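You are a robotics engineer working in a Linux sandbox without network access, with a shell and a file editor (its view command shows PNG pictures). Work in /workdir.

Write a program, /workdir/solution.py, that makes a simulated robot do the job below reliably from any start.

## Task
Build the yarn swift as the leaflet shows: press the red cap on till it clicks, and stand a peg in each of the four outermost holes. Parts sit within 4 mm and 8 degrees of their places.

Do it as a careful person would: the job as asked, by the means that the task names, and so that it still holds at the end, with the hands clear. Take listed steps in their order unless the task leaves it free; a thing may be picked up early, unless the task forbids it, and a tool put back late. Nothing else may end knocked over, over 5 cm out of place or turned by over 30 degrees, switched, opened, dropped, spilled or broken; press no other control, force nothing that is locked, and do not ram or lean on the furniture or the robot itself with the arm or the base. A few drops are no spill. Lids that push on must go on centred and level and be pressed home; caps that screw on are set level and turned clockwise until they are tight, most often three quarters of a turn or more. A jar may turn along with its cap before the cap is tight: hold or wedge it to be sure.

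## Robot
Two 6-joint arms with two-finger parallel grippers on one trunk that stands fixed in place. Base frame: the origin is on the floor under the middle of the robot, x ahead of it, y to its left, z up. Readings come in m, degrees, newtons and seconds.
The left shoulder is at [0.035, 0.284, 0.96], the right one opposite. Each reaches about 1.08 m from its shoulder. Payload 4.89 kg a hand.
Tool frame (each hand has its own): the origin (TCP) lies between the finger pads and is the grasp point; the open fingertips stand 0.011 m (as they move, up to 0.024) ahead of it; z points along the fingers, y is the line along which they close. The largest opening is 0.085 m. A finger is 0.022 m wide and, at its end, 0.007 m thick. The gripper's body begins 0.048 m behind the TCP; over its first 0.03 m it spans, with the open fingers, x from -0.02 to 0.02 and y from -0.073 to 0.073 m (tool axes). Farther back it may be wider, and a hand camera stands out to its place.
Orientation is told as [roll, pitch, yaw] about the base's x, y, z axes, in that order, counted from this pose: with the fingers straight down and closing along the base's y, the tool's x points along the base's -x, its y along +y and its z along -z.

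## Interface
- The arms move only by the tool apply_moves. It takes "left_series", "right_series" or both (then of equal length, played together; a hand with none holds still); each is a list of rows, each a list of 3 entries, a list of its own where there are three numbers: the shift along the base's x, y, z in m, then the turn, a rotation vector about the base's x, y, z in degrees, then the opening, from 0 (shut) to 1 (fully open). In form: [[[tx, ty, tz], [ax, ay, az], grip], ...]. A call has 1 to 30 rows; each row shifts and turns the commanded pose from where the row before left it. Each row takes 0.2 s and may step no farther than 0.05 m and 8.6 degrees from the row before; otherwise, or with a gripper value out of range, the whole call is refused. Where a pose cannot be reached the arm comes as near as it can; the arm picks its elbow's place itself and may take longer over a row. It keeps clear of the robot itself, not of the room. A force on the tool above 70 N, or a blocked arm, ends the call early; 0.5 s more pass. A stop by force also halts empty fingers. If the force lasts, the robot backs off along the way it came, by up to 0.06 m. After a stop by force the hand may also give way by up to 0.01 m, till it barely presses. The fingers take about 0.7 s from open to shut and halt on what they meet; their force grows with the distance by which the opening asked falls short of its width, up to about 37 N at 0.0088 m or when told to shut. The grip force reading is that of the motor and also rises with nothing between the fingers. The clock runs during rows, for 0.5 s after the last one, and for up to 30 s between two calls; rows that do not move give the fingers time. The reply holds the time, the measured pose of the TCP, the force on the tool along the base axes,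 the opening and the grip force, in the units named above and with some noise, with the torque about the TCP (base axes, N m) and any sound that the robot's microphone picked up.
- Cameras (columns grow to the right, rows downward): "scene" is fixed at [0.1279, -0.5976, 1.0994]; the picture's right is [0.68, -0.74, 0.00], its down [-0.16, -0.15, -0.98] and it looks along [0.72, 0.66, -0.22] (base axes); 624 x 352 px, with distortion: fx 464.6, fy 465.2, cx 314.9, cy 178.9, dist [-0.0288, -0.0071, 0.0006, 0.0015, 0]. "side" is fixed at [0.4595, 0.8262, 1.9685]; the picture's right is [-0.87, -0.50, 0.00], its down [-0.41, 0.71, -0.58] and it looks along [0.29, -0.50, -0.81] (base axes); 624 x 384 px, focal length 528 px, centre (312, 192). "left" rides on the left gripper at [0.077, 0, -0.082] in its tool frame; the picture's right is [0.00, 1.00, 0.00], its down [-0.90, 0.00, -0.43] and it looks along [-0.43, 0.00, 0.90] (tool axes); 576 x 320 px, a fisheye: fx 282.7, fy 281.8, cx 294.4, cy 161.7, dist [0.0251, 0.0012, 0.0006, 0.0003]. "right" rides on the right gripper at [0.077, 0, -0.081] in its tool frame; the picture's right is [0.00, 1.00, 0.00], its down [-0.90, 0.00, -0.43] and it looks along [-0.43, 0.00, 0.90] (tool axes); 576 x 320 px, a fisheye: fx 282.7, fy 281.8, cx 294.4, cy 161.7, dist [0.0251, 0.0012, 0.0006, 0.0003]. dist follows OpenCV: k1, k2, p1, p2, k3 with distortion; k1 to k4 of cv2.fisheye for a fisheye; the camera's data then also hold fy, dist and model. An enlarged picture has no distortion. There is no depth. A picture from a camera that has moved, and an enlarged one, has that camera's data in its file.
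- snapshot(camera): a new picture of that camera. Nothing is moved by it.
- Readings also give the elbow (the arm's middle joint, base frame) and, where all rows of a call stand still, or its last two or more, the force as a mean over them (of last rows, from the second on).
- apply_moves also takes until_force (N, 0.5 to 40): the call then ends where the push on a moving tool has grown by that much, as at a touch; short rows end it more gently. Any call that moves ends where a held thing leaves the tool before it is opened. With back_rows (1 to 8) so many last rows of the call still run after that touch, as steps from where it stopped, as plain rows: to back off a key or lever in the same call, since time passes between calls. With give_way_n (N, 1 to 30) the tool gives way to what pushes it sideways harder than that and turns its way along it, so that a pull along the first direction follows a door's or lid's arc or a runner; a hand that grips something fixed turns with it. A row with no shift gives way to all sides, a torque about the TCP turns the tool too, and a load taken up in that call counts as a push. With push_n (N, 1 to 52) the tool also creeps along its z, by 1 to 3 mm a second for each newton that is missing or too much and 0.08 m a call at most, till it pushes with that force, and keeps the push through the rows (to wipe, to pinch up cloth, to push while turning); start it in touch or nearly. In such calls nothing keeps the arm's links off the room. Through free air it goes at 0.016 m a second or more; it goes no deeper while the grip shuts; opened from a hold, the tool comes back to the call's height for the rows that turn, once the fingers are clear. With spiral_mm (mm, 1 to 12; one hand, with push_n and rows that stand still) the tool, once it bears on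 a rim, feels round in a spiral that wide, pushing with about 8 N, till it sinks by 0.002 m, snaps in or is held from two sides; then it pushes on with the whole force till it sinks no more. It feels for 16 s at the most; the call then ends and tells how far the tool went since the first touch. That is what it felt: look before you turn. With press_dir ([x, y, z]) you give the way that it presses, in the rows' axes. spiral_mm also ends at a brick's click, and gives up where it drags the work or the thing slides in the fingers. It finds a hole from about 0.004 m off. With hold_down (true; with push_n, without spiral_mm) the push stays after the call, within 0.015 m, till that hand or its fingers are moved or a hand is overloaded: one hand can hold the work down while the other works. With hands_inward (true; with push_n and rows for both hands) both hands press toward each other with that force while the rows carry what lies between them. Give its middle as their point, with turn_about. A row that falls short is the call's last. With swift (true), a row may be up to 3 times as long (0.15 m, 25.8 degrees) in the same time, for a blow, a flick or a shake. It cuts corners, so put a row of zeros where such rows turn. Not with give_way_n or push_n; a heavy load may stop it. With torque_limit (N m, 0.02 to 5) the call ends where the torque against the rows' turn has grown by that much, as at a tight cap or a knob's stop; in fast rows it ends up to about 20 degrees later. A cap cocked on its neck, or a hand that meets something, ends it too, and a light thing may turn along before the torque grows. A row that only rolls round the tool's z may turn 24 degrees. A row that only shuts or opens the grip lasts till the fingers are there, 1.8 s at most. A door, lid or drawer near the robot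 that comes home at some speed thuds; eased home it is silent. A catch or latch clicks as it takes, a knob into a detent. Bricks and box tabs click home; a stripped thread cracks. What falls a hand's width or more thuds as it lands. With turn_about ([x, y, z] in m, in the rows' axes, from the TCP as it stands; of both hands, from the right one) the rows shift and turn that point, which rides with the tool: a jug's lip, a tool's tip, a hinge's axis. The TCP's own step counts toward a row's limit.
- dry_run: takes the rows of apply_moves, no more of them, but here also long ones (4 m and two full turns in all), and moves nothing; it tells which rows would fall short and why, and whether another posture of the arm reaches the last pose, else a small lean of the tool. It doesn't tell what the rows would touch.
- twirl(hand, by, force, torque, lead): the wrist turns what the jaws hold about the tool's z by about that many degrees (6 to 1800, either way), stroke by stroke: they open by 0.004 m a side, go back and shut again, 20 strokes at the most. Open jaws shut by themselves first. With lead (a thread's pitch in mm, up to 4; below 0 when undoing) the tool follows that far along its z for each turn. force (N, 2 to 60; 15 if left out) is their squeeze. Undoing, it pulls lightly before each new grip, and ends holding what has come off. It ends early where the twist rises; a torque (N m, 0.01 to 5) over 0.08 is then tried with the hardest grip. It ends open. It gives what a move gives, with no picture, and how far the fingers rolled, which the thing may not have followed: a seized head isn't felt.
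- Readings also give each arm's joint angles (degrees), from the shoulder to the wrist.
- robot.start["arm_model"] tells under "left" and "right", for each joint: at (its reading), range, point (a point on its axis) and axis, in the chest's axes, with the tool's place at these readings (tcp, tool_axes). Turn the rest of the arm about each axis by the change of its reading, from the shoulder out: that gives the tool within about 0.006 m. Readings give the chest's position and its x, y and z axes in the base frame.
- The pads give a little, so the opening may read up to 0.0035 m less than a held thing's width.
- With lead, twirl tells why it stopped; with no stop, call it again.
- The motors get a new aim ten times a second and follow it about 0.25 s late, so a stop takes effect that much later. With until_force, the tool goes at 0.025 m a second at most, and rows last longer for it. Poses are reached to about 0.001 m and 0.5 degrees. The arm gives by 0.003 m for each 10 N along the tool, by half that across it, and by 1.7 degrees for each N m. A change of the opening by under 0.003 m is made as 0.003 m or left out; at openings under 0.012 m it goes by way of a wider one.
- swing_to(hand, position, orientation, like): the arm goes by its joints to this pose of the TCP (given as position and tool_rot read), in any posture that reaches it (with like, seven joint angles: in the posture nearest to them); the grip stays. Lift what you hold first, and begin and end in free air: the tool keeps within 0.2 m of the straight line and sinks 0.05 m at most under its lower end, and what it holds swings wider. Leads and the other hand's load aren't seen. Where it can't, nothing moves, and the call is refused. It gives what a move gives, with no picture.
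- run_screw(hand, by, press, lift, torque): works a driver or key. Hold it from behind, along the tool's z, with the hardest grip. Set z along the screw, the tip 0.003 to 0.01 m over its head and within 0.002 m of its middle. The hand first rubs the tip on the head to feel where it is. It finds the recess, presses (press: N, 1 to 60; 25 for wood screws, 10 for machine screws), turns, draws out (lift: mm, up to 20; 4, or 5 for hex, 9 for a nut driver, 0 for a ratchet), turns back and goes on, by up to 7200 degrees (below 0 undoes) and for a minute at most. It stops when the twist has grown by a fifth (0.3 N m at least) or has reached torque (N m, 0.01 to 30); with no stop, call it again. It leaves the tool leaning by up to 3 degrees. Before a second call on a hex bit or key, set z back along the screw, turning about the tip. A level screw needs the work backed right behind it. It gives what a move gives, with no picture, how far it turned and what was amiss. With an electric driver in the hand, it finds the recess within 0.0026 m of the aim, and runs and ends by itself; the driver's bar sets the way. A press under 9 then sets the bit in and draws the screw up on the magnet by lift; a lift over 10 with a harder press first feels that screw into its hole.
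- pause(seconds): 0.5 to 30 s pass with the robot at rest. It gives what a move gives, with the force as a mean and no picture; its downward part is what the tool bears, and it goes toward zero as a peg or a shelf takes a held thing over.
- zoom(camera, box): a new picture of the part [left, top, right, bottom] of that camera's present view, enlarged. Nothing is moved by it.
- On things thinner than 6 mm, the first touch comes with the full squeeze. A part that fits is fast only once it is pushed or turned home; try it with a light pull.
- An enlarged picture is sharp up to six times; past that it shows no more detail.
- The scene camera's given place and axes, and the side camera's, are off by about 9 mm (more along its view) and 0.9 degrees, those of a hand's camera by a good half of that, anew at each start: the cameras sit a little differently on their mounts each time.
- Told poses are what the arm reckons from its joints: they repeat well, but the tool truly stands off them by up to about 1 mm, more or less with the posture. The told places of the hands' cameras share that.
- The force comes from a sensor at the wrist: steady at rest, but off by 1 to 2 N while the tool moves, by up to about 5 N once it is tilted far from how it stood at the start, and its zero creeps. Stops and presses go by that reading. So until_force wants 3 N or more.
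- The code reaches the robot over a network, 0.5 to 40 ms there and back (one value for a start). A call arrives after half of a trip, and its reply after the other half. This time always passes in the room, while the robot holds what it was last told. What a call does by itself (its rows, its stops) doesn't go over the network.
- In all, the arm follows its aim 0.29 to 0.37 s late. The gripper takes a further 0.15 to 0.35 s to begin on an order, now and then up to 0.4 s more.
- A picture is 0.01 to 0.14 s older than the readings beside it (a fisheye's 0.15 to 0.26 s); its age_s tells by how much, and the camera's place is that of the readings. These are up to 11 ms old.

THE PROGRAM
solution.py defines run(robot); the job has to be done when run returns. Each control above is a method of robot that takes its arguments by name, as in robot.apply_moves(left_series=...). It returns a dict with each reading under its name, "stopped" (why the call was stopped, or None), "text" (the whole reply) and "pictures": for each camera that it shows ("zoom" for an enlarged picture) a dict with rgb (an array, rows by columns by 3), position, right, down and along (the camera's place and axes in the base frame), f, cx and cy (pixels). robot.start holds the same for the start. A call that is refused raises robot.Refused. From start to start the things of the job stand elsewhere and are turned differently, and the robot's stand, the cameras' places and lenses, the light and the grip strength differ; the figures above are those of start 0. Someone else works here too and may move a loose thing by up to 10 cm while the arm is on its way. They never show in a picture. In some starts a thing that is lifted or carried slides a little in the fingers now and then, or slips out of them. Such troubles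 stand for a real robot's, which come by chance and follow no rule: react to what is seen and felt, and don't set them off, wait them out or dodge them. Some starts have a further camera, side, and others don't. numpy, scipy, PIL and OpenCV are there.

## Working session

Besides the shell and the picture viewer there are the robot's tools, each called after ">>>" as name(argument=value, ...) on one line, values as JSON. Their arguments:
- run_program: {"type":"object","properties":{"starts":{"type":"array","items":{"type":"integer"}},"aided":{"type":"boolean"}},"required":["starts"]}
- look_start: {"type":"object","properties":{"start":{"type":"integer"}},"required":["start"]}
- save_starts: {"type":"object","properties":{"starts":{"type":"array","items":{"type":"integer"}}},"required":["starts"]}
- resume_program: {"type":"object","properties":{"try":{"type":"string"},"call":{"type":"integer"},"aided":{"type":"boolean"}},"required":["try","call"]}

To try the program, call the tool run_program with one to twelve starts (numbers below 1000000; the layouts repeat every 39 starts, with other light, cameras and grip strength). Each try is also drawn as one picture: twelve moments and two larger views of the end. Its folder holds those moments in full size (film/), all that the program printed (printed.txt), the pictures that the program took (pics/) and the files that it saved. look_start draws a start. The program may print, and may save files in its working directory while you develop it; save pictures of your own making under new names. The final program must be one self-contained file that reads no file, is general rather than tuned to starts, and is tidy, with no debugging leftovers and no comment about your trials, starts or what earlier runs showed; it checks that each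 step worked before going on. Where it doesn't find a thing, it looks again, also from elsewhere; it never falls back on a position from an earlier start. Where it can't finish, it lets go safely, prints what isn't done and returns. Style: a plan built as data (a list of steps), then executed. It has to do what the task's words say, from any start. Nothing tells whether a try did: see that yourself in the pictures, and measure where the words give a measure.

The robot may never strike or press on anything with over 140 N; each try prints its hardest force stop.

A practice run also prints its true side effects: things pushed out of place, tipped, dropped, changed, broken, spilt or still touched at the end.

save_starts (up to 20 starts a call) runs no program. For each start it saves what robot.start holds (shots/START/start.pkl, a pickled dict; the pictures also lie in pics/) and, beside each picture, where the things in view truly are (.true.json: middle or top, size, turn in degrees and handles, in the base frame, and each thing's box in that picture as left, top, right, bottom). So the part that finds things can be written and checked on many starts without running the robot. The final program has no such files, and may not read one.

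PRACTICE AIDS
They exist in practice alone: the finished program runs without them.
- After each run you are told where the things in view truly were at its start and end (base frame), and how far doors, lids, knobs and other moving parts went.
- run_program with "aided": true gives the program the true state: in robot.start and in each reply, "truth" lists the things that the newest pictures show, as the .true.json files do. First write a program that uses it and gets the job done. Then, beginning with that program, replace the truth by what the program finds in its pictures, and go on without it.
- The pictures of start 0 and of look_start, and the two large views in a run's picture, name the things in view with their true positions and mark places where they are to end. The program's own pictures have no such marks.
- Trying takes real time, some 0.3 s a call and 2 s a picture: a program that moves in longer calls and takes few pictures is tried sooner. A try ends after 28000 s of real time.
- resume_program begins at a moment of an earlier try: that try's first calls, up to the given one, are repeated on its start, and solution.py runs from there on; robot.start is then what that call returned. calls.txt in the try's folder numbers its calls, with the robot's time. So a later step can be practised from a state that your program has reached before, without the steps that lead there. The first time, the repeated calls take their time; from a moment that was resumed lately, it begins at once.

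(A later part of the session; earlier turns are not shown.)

```bash
cd /workdir; cat src/f_builder.py src/z_debug.py
```

```text
# ---------------------------------------------------------------- looking

SURE = 0.45         # the share of a part's edges that has to show for it to count as seen
SURVEY_POSITIONS = ((0.64, 0.08, 1.03), (0.79, 0.22, 1.03), (0.64, 0.38, 1.03))


class Bench:
    """The robot at the table: what is known to stand where, safe travel, and looking."""

    def __init__(self, robot):
        self.arms = [Arm(robot, side) for side in ("left", "right")]
        self.parts = kit()
        self.foot = self.parts["spindle foot"]
        self.board, self.fixtures, self.overviews = Thing(BOARD), [], []
        self.height = USUAL_BOARD_HEIGHT

    def others(self, *but):
        return [thing for thing in (*self.parts.values(), *self.fixtures) if thing.pose is not None and thing not in but]

    def obstacles(self, *but):
        """The known things, the board and table, the leaflet behind them, and room for what is not found yet."""
        if self.board.pose is None:
            return [Thing(Block(3, 3, 0.22), level(UP * self.height))]
        things = [*self.others(*but), self.board,
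                  Thing(Block(3, 3, 0.1), self.board.pose @ level((0, 0, -0.05 - BOARD.height / 2))),
                  Thing(Block(0.2, 3, 3), self.board.pose @ level((BOARD.length / 2 + 0.13, 0, 0)))]
        if any(part.pose is None for part in self.parts.values()):
            things.append(Thing(Block(3, 3, 0.21), level(UP * self.height)))
        return things

    def put(self, part, frame):
        """Notes a part's pose; what is built on the spindle foot goes along with it."""
        if part is self.foot and part.pose is not None:
            for rider in self.others(part, *self.fixtures):
                if rider.placed:
                    rider.pose = frame @ inverse(part.pose) @ rider.pose
        part.pose = frame

    def travel(self, arm, goal):
        """Goes to the goal, over an arch just high enough to clear everything, with the other arm out of the way."""
        for other in self.arms:
            if other is not arm and goal is not arm.home and apart(other.tool, other.home) > 0.02:
                self.travel(other, other.home)
        things = self.obstacles(arm.load)
        for height in np.arange(min(arm.tool[2, 3], goal[2, 3]), 1.2, 0.015):
            tops = [raised(end, max(0, height - end[2, 3])) for end in (arm.tool, goal)]
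            corners = arm.joints(np.array([arm.tool, *tops, goal]))
            path = np.concatenate([arm.chain(np.linspace(start, end, 2 + int(np.abs(end - start).sum() / 0.03)))[0]
                                   for start, end in zip(corners, corners[1:])])
            gaps = arm.gaps(path, arm.width, things).min(1)
            needed = [gaps[end] + 0.3 * np.linalg.norm(path[:, :2, 3] - path[end, :2, 3], axis=1) for end in (0, -1)]
            if np.all(gaps > np.minimum(np.minimum(*needed), 0.03) - 3 * MM):
                break
        else:
            raise Setback("there is no free way for the hand")
        stops, step = [arm.tool], 0.03 if arm.load else 0.04
        for before, after in zip(path, path[1:]):
            if len(straight(stops[-1], after, step)) > 1:
                stops += straight(stops[-1], before, step)
        arm.follow([*stops[1:], *straight(stops[-1], goal, step), goal, goal])
        if apart(arm.tool, goal) > 0.01:
            raise Setback("the hand did not get where it was sent")

    def viewpoint(self, arm, thing, earlier):
        """The cost and tool pose from which the thing shows best, and from another side than in the earlier views."""
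        focus, tools = thing.pose[:3, 3], []
        for yaw, lean, aside in product(range(-100, 101, 20), (0, 12, 24, 36), (-0.1, 0, 0.1) if arm.load else (0,)):
            axes = tool_axes(yaw, lean)
            tools.append(pose(focus - axes @ carry(arm.camera, (aside, 0, 0.24 + thing.shape.length / 4)), axes))
        tools = np.array(tools)
        costs = arm.strain(tools) + 0.3 * np.abs(arm.joints(tools) - arm.joints(arm.tool)).sum(1)
        costs[arm.gaps(tools, arm.width, self.obstacles(arm.load)).min(1) < 0.018] = np.inf
        for index in np.flatnonzero(np.isfinite(costs)):
            sight = arm.sight(tools[index])
            things = self.others(thing, arm.load) + ([Thing(arm.load.shape, tools[index] @ arm.hold)] if arm.load else [])
            points = carry(thing.pose, sight.facing(thing)[0][:, 0])
            costs[index] += 6 * np.mean(~sight.shows(points[::1 + len(points) // 40], things))
            for view in earlier:
                likeness = unit(view.eye - focus) @ unit(sight.eye - focus)
                costs[index] += 14 * max(0, likeness - 0.7)
        return costs.min(), tools[costs.argmin()]

    def look(self, arm, thing, count, earlier=()):
        """Close-ups of the thing from different sides."""
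        views = list(earlier)
        for _ in range(count):
            cost, tool = self.viewpoint(arm, thing, views)
            if not np.isfinite(cost):
                raise Setback("there is no place from which to look")
            self.travel(arm, tool)
            views.append(arm.close_up(thing.outline(), 0.018))
        return views

    def nearest_arm(self, thing):
        return min(self.arms, key=lambda arm: apart(arm.base, thing.pose))

    def survey(self):
        self.overviews = []
        for arm in sorted(self.arms, key=lambda arm: -apart(arm.tool, arm.home)):
            arm.open_to(FULL_OPENING)
            for position in SURVEY_POSITIONS:
                self.travel(arm, arm.on_own_side(position, 5))
                self.overviews.append(arm.overview())
        self.maps = Survey(self.overviews, self.height)
        if self.board.pose is None:
            self.board.pose = self.maps.board(BOARD)

    def leads(self, part):
        """Places where the maps show the part's colour and outline, the likeliest first; each a list of poses."""
        points = map_points(self.height + 0.015)
        x, y, _ = np.moveaxis(carry(inverse(self.board.pose), points), -1, 0)
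        allowed = (np.abs(x + 0.035) < BOARD.length / 2 + 0.06) & (np.abs(y) < BOARD.width / 2 + 0.16)
        for other in self.others(part, *self.fixtures):
            allowed &= other.distance(points) > 6 * MM
        spots = [(score, spot, group) for group in part.stances for score, spot in self.maps.spots(part, group[0], allowed)]
        return [[spot @ self.standing(part, stance) for stance in group]
                for _, spot, group in sorted(spots, key=lambda spot: -spot[0])]

    def standing(self, part, stance):
        """The pose of a part that rests at the origin in this stance."""
        return pose(-UP * np.min(part.shape.edges[:, 0] @ stance[2]), stance)

    def recognise(self, part, guesses, views):
        """The part's pose if the views show it near one of the guesses."""
        spread = (9, 6, 5, 1.5, 1.5, 2.5) if isinstance(part.shape, Bar) else (7, 7, 7, 9, 9, 0.1)
        others = self.others(part)
        best = max((fit(views, part.shape, guess, spread, others, guess[:3, :3]) for guess in guesses),
                   key=lambda candidate: candidate.support)
        if best.support < SURE:
            return None
        if part.twin:
            own, twin = (match_edges(views, Thing(shape.waist(), best.pose), others, 0.4)[1]
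                         for shape in (part.shape, part.twin))
            return best.pose if own > twin else None
        axis = best.pose[:3, 2]
        across = unit(np.cross(axis, (1, 0, 0) if abs(axis[2]) > 0.7 else UP))
        return pose(best.pose[:3, 3], np.stack([np.cross(across, axis), across, axis], 1))

    def find(self, part):
        """Finds a part by the latest maps, else by new ones."""
        part.pose = None
        for fresh in (False, True):
            if fresh:
                self.survey()
            for guesses in self.leads(part)[:4]:
                thing = Thing(part.shape, guesses[0])
                views = self.look(self.nearest_arm(thing), thing, 2)
                for candidate in self.parts.values():
                    if candidate.pose is None and candidate.colour == part.colour and candidate.span == part.span:
                        candidate.pose = self.recognise(candidate, guesses, views)
                        if candidate.pose is not None:
                            break
                if part.pose is not None:
                    return
        raise Setback(f"the {part.name} is not to be found")

    def calibrate(self):
        """Finds the spindle foot and corrects both hand cameras, and the board's height, on it."""
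        for guesses in self.leads(self.foot)[:4]:
            thing = Thing(self.foot.shape, guesses[0])
            views = self.look(self.arms[1], thing, 1)
            thing.pose = self.recognise(self.foot, guesses, views)
            if thing.pose is not None:
                break
        else:
            self.survey()
            raise Setback("the spindle foot is not to be found")
        for arm, earlier in ((self.arms[1], views), (self.arms[0], [])):
            views = self.look(arm, thing, 4 - len(earlier), earlier)
            if calibrate(views, thing, []) < SURE:
                raise Setback("the views of the spindle foot do not agree")
        self.foot.pose = thing.pose
        self.height = thing.pose[2, 3] - self.foot.shape.height / 2
        self.maps = Survey(self.overviews, self.height)
        self.board.pose = self.maps.board(BOARD)

    def find_all(self):
        """Finds the loose parts, and notes the rack under the pegs and the rails under the arms."""
        for part in self.parts.values():
            if part.pose is None:
                self.find(part)
        pegs = [part for part in self.parts.values() if part.shape is PEG and tilt(part.pose) < 10]
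        self.fixtures = [Thing(Block(0.032, 0.05, 0.018), pose(peg.pose[:3, 3] * [1, 1, 0] + UP * (self.height + 0.009),
                                                               self.board.pose[:3, :3])) for peg in pegs]
        self.fixtures += [Thing(Block(0.26, 0.08, 0.01), raised(self.parts[name].pose, -0.0145))
                          for name in ("lower arm", "upper arm")]

    def refit(self, part, views, spread):
        """Corrects a part's pose by the views; tells whether they showed it."""
        found = fit(views, part.shape, part.pose, spread, self.others(part), part.pose[:3, :3])
        if found.support > SURE:
            self.put(part, found.pose)
        return found.support > SURE

    def measure_swift(self, arm):
        """Measures the spindle foot, and the arms that can spin on it, with this arm's camera."""
        views = self.look(arm, self.foot, 2)
        if not self.refit(self.foot, views, (4, 4, 1, 0.15, 0.15, 2)):
            raise Setback("the spindle foot is not where it was")
        for part in (self.parts["lower arm"], self.parts["upper arm"]):
            if part.placed and not self.refit(part, views, (0.7, 0.7, 0.7, 0.3, 0.3, 3)):
                raise Setback(f"the {part.name} is not where it was")


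# ---------------------------------------------------------------- handling

HOVER = 15 * MM     # how far a held part stays over its seat's entry while it is looked at
SPARE = 14 * MM     # how much wider than a part the fingers open
TOUCH = 4           # newtons
PRESS = 32          # newtons


class Builder(Bench):
    """Takes parts to their seats."""

    def posture_costs(self, arm, part, frame, tools, lift):
        """Costs of tool poses at a part that has this pose, as far as they don't depend on other things."""
        tips = np.array([(x, y * (part.span / 2 + 7 * MM), fingertip_reach(part.span)) for x in (-0.011, 0.011) for y in (-1, 1)])
        lowest = (tools[..., 2, :3] @ tips.T).min(-1) + tools[..., 2, 3]
        lean = np.degrees(np.arccos(np.clip(-tools[..., 2, 2], -1, 1)))
        usable = (lean < 61) & (np.abs(tools[..., 2, 1]) < 0.45) & (lowest > Thing(part.shape, frame).outline()[:, 2].min() + 2.5 * MM)
        costs = np.full(lean.shape, np.inf)
        costs[usable] = (np.maximum(arm.strain(tools[usable]), arm.strain(raised(tools[usable], lift)))
                         + (lean[usable] / 45) ** 2 + (arm.joints(tools[usable])[:, 5] / 2) ** 2)
        return costs

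    def roomiest(self, arm, part, frame, tools, costs):
        """Of the tool poses at a part, the cheapest once the room round the hand is counted: its cost and index."""
        things, costs, usable = [Thing(part.shape, frame), *self.obstacles(part)], costs.copy(), np.isfinite(costs)
        gaps = arm.gaps(tools[usable], part.span + SPARE, things) / MM
        costs[usable] += np.where(gaps.min(1) > 2.5, np.sum((np.maximum(9 - gaps[:, 1:], 0) / 6) ** 2, 1), np.inf)
        for index in np.argsort(costs)[:np.isfinite(costs).sum()]:
            way_up = np.array([raised(tools[index], height) for height in np.arange(0.015, 0.08, 0.015)])
            if arm.gaps(way_up, part.span + SPARE, things).min() > 2.5 * MM:
                return costs[index], index
        return np.inf, 0

    def best_way(self, part, start, seat):
        """The best hand and grasp that serve both at the start pose and at the seat."""
        (grips, grip_costs), turns, best = part.grips(), part.symmetries(), Way()
        ends = [(frame, frame @ turns @ grips[:, None], lift)
                for frame, lift in ((start, self.lift_for(part, start)), (seat.pose, max(seat.depth + HOVER, 0.07)))]
        for arm in self.arms:
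            costs = [self.posture_costs(arm, part, *end) for end in ends]
            bounds = grip_costs + sum(cost.min(1) for cost in costs)
            for index in np.argsort(bounds):
                if bounds[index] >= best.cost - 1:
                    break
                (taking, first), (leaving, second) = (self.roomiest(arm, part, frame, tools[index], cost[index])
                                                      for (frame, tools, _), cost in zip(ends, costs))
                if grip_costs[index] + taking + leaving < best.cost:
                    best = Way(grip_costs[index] + taking + leaving, arm, part, seat, turns[first] @ grips[index],
                               turns[second] @ inverse(turns[first]))
        return best

    def lift_for(self, part, frame):
        """How far the hand has to rise from a grasp to be clear of the part, or the part to be off the spindle."""
        outline = Thing(part.shape, frame).outline()[:, 2]
        if np.linalg.norm((frame - self.foot.pose)[:2, 3]) < 0.01:
            return max(self.foot.pose[2, 3] + SPINDLE.height - outline.min() + HOVER, 0.05)
        return max(outline.max() - frame[2, 3] + 0.03, 0.05)

    def free_holes(self):
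        """The outermost holes without a peg, those farthest from the loose pegs first."""
        pegs = [part for part in self.parts.values() if part.shape is PEG and part.pose is not None]
        holes = [Seat(arm, level((end * OUTER_HOLE, 0, (arm.shape.height + PEG.height) / 2 - TENON)), TENON)
                 for arm in (self.parts["lower arm"], self.parts["upper arm"]) for end in (1, -1)]
        holes = [hole for hole in holes if all(apart(hole.pose, peg.pose) > 0.02 for peg in pegs if peg.placed)]
        return sorted(holes, key=lambda hole: -hole.pose[0, 3] - 0.5 * hole.pose[1, 3])

    def rests(self, part):
        """Seats where a part can be put down to be gripped anew: free holes, and roomy places on the board."""
        seats = self.free_holes()[::-1] if part.shape is PEG else []
        stances = [turn(UP * yaw) for yaw in (0, 90)] if isinstance(part.shape, Bar) else [UPRIGHT] * (part.shape is not PEG)
        places = [(x, y, BOARD.height / 2) for x in np.arange(-0.15, 0.1, 0.025) for y in np.arange(-0.4, 0.41, 0.025)]
        for stance in stances + (LYING[::2] if isinstance(part.shape, Round) else []):
            frames = np.array([level(place) @ self.standing(part, stance) for place in places])
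            points = np.array([carry(frame, part.shape.edges[::20, 0]) for frame in frames])
            on_board = np.all(np.abs(points[..., :2]) < np.array([BOARD.length, BOARD.width]) / 2, (1, 2))
            room = np.min([thing.distance(carry(self.board.pose, points)).min(1) for thing in self.others(part)], 0)
            merit = np.where(on_board & (room > 0.015), np.minimum(room, 0.08), -np.inf)
            merit -= 0.1 * np.linalg.norm(frames[:, :2, 3] - (-0.1, 0), axis=1)
            if np.isfinite(merit.max()):
                seats.append(Seat(self.board, frames[merit.argmax()]))
        return seats

    def pick(self, way):
        arm, part = way.arm, way.part
        lift = self.lift_for(part, part.pose)
        arm.open_to(part.span + SPARE)
        self.travel(arm, raised(part.pose @ way.grasp, lift))
        spread = (3, 3, 0.7, 0.5, 0.5, 1.5) if isinstance(part.shape, Bar) else (2, 2, 1, 1.5, 1.5, 0.1)
        if not self.refit(part, [arm.close_up(part.outline(), 0.012)], spread):
            part.pose = None
            raise Setback(f"the {part.name} is not where it was")
        tool = part.pose @ way.grasp
        touched = arm.follow([*straight(arm.tool, raised(tool, lift - 0.01), 0.005), *straight(raised(tool, lift - 0.01), tool, 0.005)],
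                             until_force=TOUCH + 2)
        if touched and apart(arm.tool, tool) > 2 * MM:
            raise Setback(f"the fingers met something on their way to the {part.name}")
        arm.open_to(0)
        if abs(arm.width - part.span + MM) > 3.5 * MM:
            raise Setback(f"the fingers did not close on the {part.name}")
        arm.load, arm.hold, part.placed = part, inverse(way.grasp), False
        arm.follow([*straight(arm.tool, raised(arm.tool, 0.02), 0.007), *straight(raised(arm.tool, 0.02), raised(arm.tool, lift), 0.02)])

    def check_hold(self, arm, seat):
        """Measures how the part lies in the fingers and, in the same picture, where its support is."""
        part, sight = arm.load, arm.sight(arm.tool)
        points = np.r_[carry(part.pose, sight.edges(part, [])[0][:, 0]), [seat.pose[:3, 3] + UP * (seat.depth - part.shape.height / 2 - 0.015)]]
        views = [arm.close_up(points[np.linalg.norm(points - sight.eye, axis=1) > 0.075], 0.012)]
        firm, slid = (fit(views, part.shape, part.pose, spread, self.others(part), arm.tool[:3, :3])
                      for spread in ((0.8, 0.5, 0.8, 0.3, 1, 0.3), (6, 0.7, 6, 1, 8, 1)))
        found = slid if slid.support > firm.support + 0.06 else firm
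        if found.support < SURE:
            raise Setback(f"the {part.name} is not to be made out in the fingers")
        part.pose, arm.hold = found.pose, inverse(arm.tool) @ found.pose
        if seat.support is not self.board:
            self.refit(seat.support, views, (0.5, 0.5, 0.2, 0.05, 0.05, 0.15))

    def lower(self, arm, seat, tool):
        """Lowers the held part into its seat, slowly at the entry and the bottom; tells whether it got there."""
        if arm.move(raised(tool, seat.depth + 4 * MM), 0.003, until_force=TOUCH):
            return False
        heights = [seat.depth + 3 * MM]
        while heights[-1] > -MM:
            heights.append(heights[-1] - (5 * MM if 0.024 < heights[-1] < seat.depth - 5 * MM else 1.5 * MM))
        arm.follow([raised(tool, height) for height in heights], until_force=TOUCH)
        if seat.clicks and arm.tool[2, 3] - tool[2, 3] < seat.depth - 3 * MM:
            arm.heard = ""
            arm.move(raised(arm.tool, -0.02), 0.002, until_force=PRESS)
            print(arm.heard)
        return arm.tool[2, 3] - tool[2, 3] < 2 * MM

    def place(self, way):
        arm, part, seat = way.arm, way.part, way.seat
        for attempt in range(4):
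            if attempt:
                self.measure_swift(arm)
            for _ in range(3):
                self.travel(arm, raised(seat.pose @ way.twist @ inverse(arm.hold), seat.depth + HOVER + (0.03 if seat.support is self.board else 0)))
                before = part.pose
                self.check_hold(arm, seat)
                if apart(before, part.pose) < 3 * MM and np.linalg.norm(turn_between(before, part.pose)) < 3:
                    break
            tool = seat.pose @ way.twist @ inverse(arm.hold)
            if self.lower(arm, seat, tool):
                return self.let_go(arm)
            arm.move(raised(tool, seat.depth + HOVER), 0.01)
        raise Setback(f"the {part.name} does not go into its seat")

    def let_go(self, arm):
        part, arm.load = arm.load, None
        arm.open_to(part.span + SPARE)
        arm.follow([*straight(arm.tool, top := raised(arm.tool, min(self.lift_for(part, part.pose), 0.08)), 0.015), top, top])

    def check_seat(self, way):
        """Looks at the part that was just put down; tells whether it sits in its seat."""
        arm, part = way.arm, way.part
        spread = (1.5, 1.5, 1.5, 0.5, 0.5, 1.5) if isinstance(part.shape, Bar) else (1.5, 1.5, 1.5, 1.5, 1.5, 0.1)
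        views = [arm.close_up(part.outline(), 0.012)]
        if self.refit(part, views, spread) and way.seat.holds(part):
            return True
        part.pose = self.recognise(part, [part.pose], self.look(arm, part, 2))
        return way.seat.holds(part)

    def transfer(self, way):
        if way.seat.support is not self.board:
            self.measure_swift(way.arm)
        self.pick(way)
        self.place(way)
        return self.check_seat(way)

    def bring(self, candidates, seat):
        """Takes the handiest of the candidates to the seat, by way of a rest if no one grasp serves."""
        for _ in range(3):
            for part in self.parts.values():
                if part.pose is None:
                    self.find(part)
            for part in candidates:
                if seat.holds(part):
                    part.placed = True
                    return
            way = min((self.best_way(part, part.pose, seat) for part in candidates), key=lambda way: way.cost)
            if way.arm is None:
                way = self.detour(candidates, seat)
            if self.transfer(way) and way.seat is seat:
                way.part.placed = True
                return
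        raise Setback("the part does not stay in its seat")

    def detour(self, candidates, seat):
        """The way to a rest from which the seat can be reached, failing that to any rest."""
        fallback = None
        for part in candidates:
            for rest in self.rests(part):
                way = self.best_way(part, part.pose, rest)
                if way.arm and not rest.holds(part):
                    if self.best_way(part, rest.pose, seat).arm:
                        return way
                    fallback = fallback or way
        if not fallback:
            raise Setback(f"there is no way to grip the {candidates[0].name}")
        return fallback

    def stack(self, name, height, yaw=0, mate=None, clicks=False):
        """Slides a part down the spindle until its middle is this many mm over the spindle foot's."""
        part = self.parts[name]
        depth = SPINDLE.height - height * MM + part.shape.height / 2
        self.bring([part], Seat(self.foot, level(UP * height * MM, yaw), depth, self.parts.get(mate), clicks))

    def stand_peg(self):
        self.bring([part for part in self.parts.values() if part.shape is PEG and not part.placed], self.free_holes()[0])

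    def park(self):
        for arm in self.arms:
            self.travel(arm, arm.home)

    def recover(self):
        """After a setback: leaves both hands empty and clear of the table."""
        for arm in self.arms:
            if arm.load:
                part, arm.load = arm.load, None
                part.pose = None
            arm.open_to(max(arm.width + SPARE, 0.04))
            if arm.tool[2, 3] < self.height + 0.2:
                arm.move(raised(arm.tool, 0.06), 0.02)


# ---------------------------------------------------------------- the plan

@dataclass
class Step:
    aim: str
    action: object
    details: dict = field(default_factory=dict)


PLAN = [
    Step("look over the table", Builder.survey),
    Step("measure the spindle foot", Builder.calibrate),
    Step("find the loose parts", Builder.find_all),
    Step("slot the cross foot into the spindle foot", Builder.stack, dict(name="cross foot", height=0, yaw=90)),
    Step("slide the hub on", Builder.stack, dict(name="hub", height=29)),
    Step("lay the first arm on, notch up", Builder.stack, dict(name="lower arm", height=53)),
    Step("slot the second arm into it", Builder.stack, dict(name="upper arm", height=53, yaw=90, mate="lower arm")),
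    Step("slide the collar on", Builder.stack, dict(name="collar", height=70)),
    Step("press the cap on till it clicks", Builder.stack, dict(name="cap", height=89.5, clicks=True)),
    *(Step(f"stand the {which} peg", Builder.stand_peg) for which in ("first", "second", "third", "fourth")),
    Step("take the hands away", Builder.park),
]
TRIES = 3


def run(robot):
    builder = Builder(robot)
    for index, step in enumerate(PLAN):
        for _ in range(TRIES):
            try:
                step.action(builder, **step.details)
                break
            except (Setback, robot.Refused) as setback:
                print(f"{step.aim}: {setback}")
                builder.recover()
        else:
            builder.park()
            print("Not done: " + "; ".join(left.aim for left in PLAN[index:-1]))
            return
    print("The yarn swift is built.")


# ================= DEV ONLY =================
import pickle as _pk, time as _time, traceback as _tb
np.set_printoptions(precision=2, suppress=True, linewidth=200)
class _D: f=None; fits=[]; npic=0; t=0; truth=[]; b=None; ncall=0; t0=_time.time()
def _log(*a):
    _D.f.write(f"[{_D.t:6.1f} #{_D.ncall}] "+" ".join(str(x) for x in a)+"\n"); _D.f.flush()
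def _show(T): return f"{T[:3,3]*1e3} yaw {heading(T[:3,0]):.1f} tilt {tilt(T):.1f}"
def _tool(T): return f"{T[:3,3]*1e3} y{heading(np.cross(T[:3,1],UP)):.0f} l{np.degrees(np.arccos(np.clip(-T[2,2],-1,1)))*(1 if T[2,0]<0 else -1):.0f}"
_SH={id(v):k for k,v in list(globals().items()) if isinstance(v,(Bar,Round,Block))}
class _Proxy:
    def __init__(s,r): s._r=r; s.start=r.start; s.Refused=r.Refused
    def __getattr__(s,k):
        f=getattr(s._r,k)
        def g(**kw):
            _D.ncall+=1
            try: r=f(**kw)
            except s.Refused as e: _log('REFUSED',k,e); raise
            _D.t=r.get('time',_D.t)
            if r.get('truth'): _D.truth=r['truth']
            for p in r.get('pictures',{}).values(): _D.npic+=1; p['n']=_D.ncall
            if k=='apply_moves':
                h='left' if 'left_series' in kw else 'right'
                extra=[l for l in r['text'].split('\n') if not l.startswith(('time','left','right','chest','truth'))]
                if r['stopped'] or extra or 'until_force' in kw or len(kw[h+'_series'])==1:
                    _log('   move',h,len(kw[h+'_series']),{a:b for a,b in kw.items() if 'series' not in a},np.array(r[h+'_position'])*1e3,'F',r[h+'_contact_force'],'T',r[h+'_wrist_torque'],'w',r[h+'_grip_width'],r['stopped'],extra)
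            return r
        return g
def _vmeta(v): return dict(lens={k:x for k,x in v.lens.items() if k!='rgb'},mount=v.mount.copy(),tool=v._tool,width=v._width)
_vi=View.__init__
def _vinit(s,p,m,t,w): _vi(s,p,m,t,w); s._tool=t; s._width=w
View.__init__=_vinit
_fit=fit
def fit(views,shape,guess,spread,others=(),axes=np.eye(3)):
    t=_time.time(); r=_fit(views,shape,guess,spread,others,axes)
    tr=''
    if _D.truth:
        c=r.pose[:3,3]+(UP*.039 if shape is SPINDLE_FOOT else 0)
        n=min(_D.truth,key=lambda x:np.linalg.norm(c-x['centre'])); tr=f"| {n['name']} err {(c-n['centre'])*1e3} yaw {n['yaw']} tilt {n['tilt']}"
    _log(f"   fit{len(_D.fits)}",_SH[id(shape)],[v.lens['n'] for v in views],f"sup {r.support:.2f}",_show(r.pose),'d',(r.pose[:3,3]-guess[:3,3])@axes*1e3,turn_between(guess,r.pose)@axes,tr,f"{_time.time()-t:.1f}s")
    _D.fits.append(dict(views=[_vmeta(v) for v in views],shape=_SH[id(shape)],guess=guess,spread=spread,axes=axes,pose=r.pose,support=r.support,
        others=[(_SH.get(id(o.shape),(o.shape.length,o.shape.width,o.shape.height)),o.pose) for o in others]))
    return r
_cal=calibrate
def calibrate(views,thing,others):
    s=_cal(views,thing,others); _log('CAL',f"{s:.2f}",_show(thing.pose),views[0].mount[:3,3]*1e3,turn_between(np.eye(4),views[0].mount)); return s
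def _wrap(name,fmt):
    f=getattr(Builder,name); owner=Builder if name in Builder.__dict__ else Bench
    def g(s,*a,**k):
        _D.b=s; _log(name.upper(),fmt(s,*a,**k))
        try: r=f(s,*a,**k)
        except Setback as e: _log('  !!',name,e); raise
        if isinstance(r,(bool,np.bool_)): _log('  ->',name,r)
        return r
    setattr(owner,name,g)
_wrap('transfer',lambda s,w:f"{w.part.name} {w.arm.side} cost {w.cost:.1f} pick {_tool(w.part.pose@w.grasp)} place {_tool(w.seat.pose@w.twist@w.grasp)} real {_time.time()-_D.t0:.0f}")
_wrap('find',lambda s,p:p.name); _wrap('survey',lambda s:''); _wrap('recover',lambda s:''); _wrap('pick',lambda s,w:''); _wrap('place',lambda s,w:'')
_wrap('lower',lambda s,a,seat,tool:_tool(tool)); _wrap('check_seat',lambda s,w:_show(w.seat.pose))
_run=run
def run(robot):
    _D.f=open('debug.txt','w')
    try: _run(_Proxy(robot))
    except Exception: print(_tb.format_exc()[-1500:]); _log(_tb.format_exc())
    finally:
        if _D.b:
            for p in _D.b.parts.values(): _log('END',p.name,p.placed,None if p.pose is None else _show(p.pose))
        _log('real',_time.time()-_D.t0); _pk.dump(_D.fits,open('fits.pkl','wb'))
```

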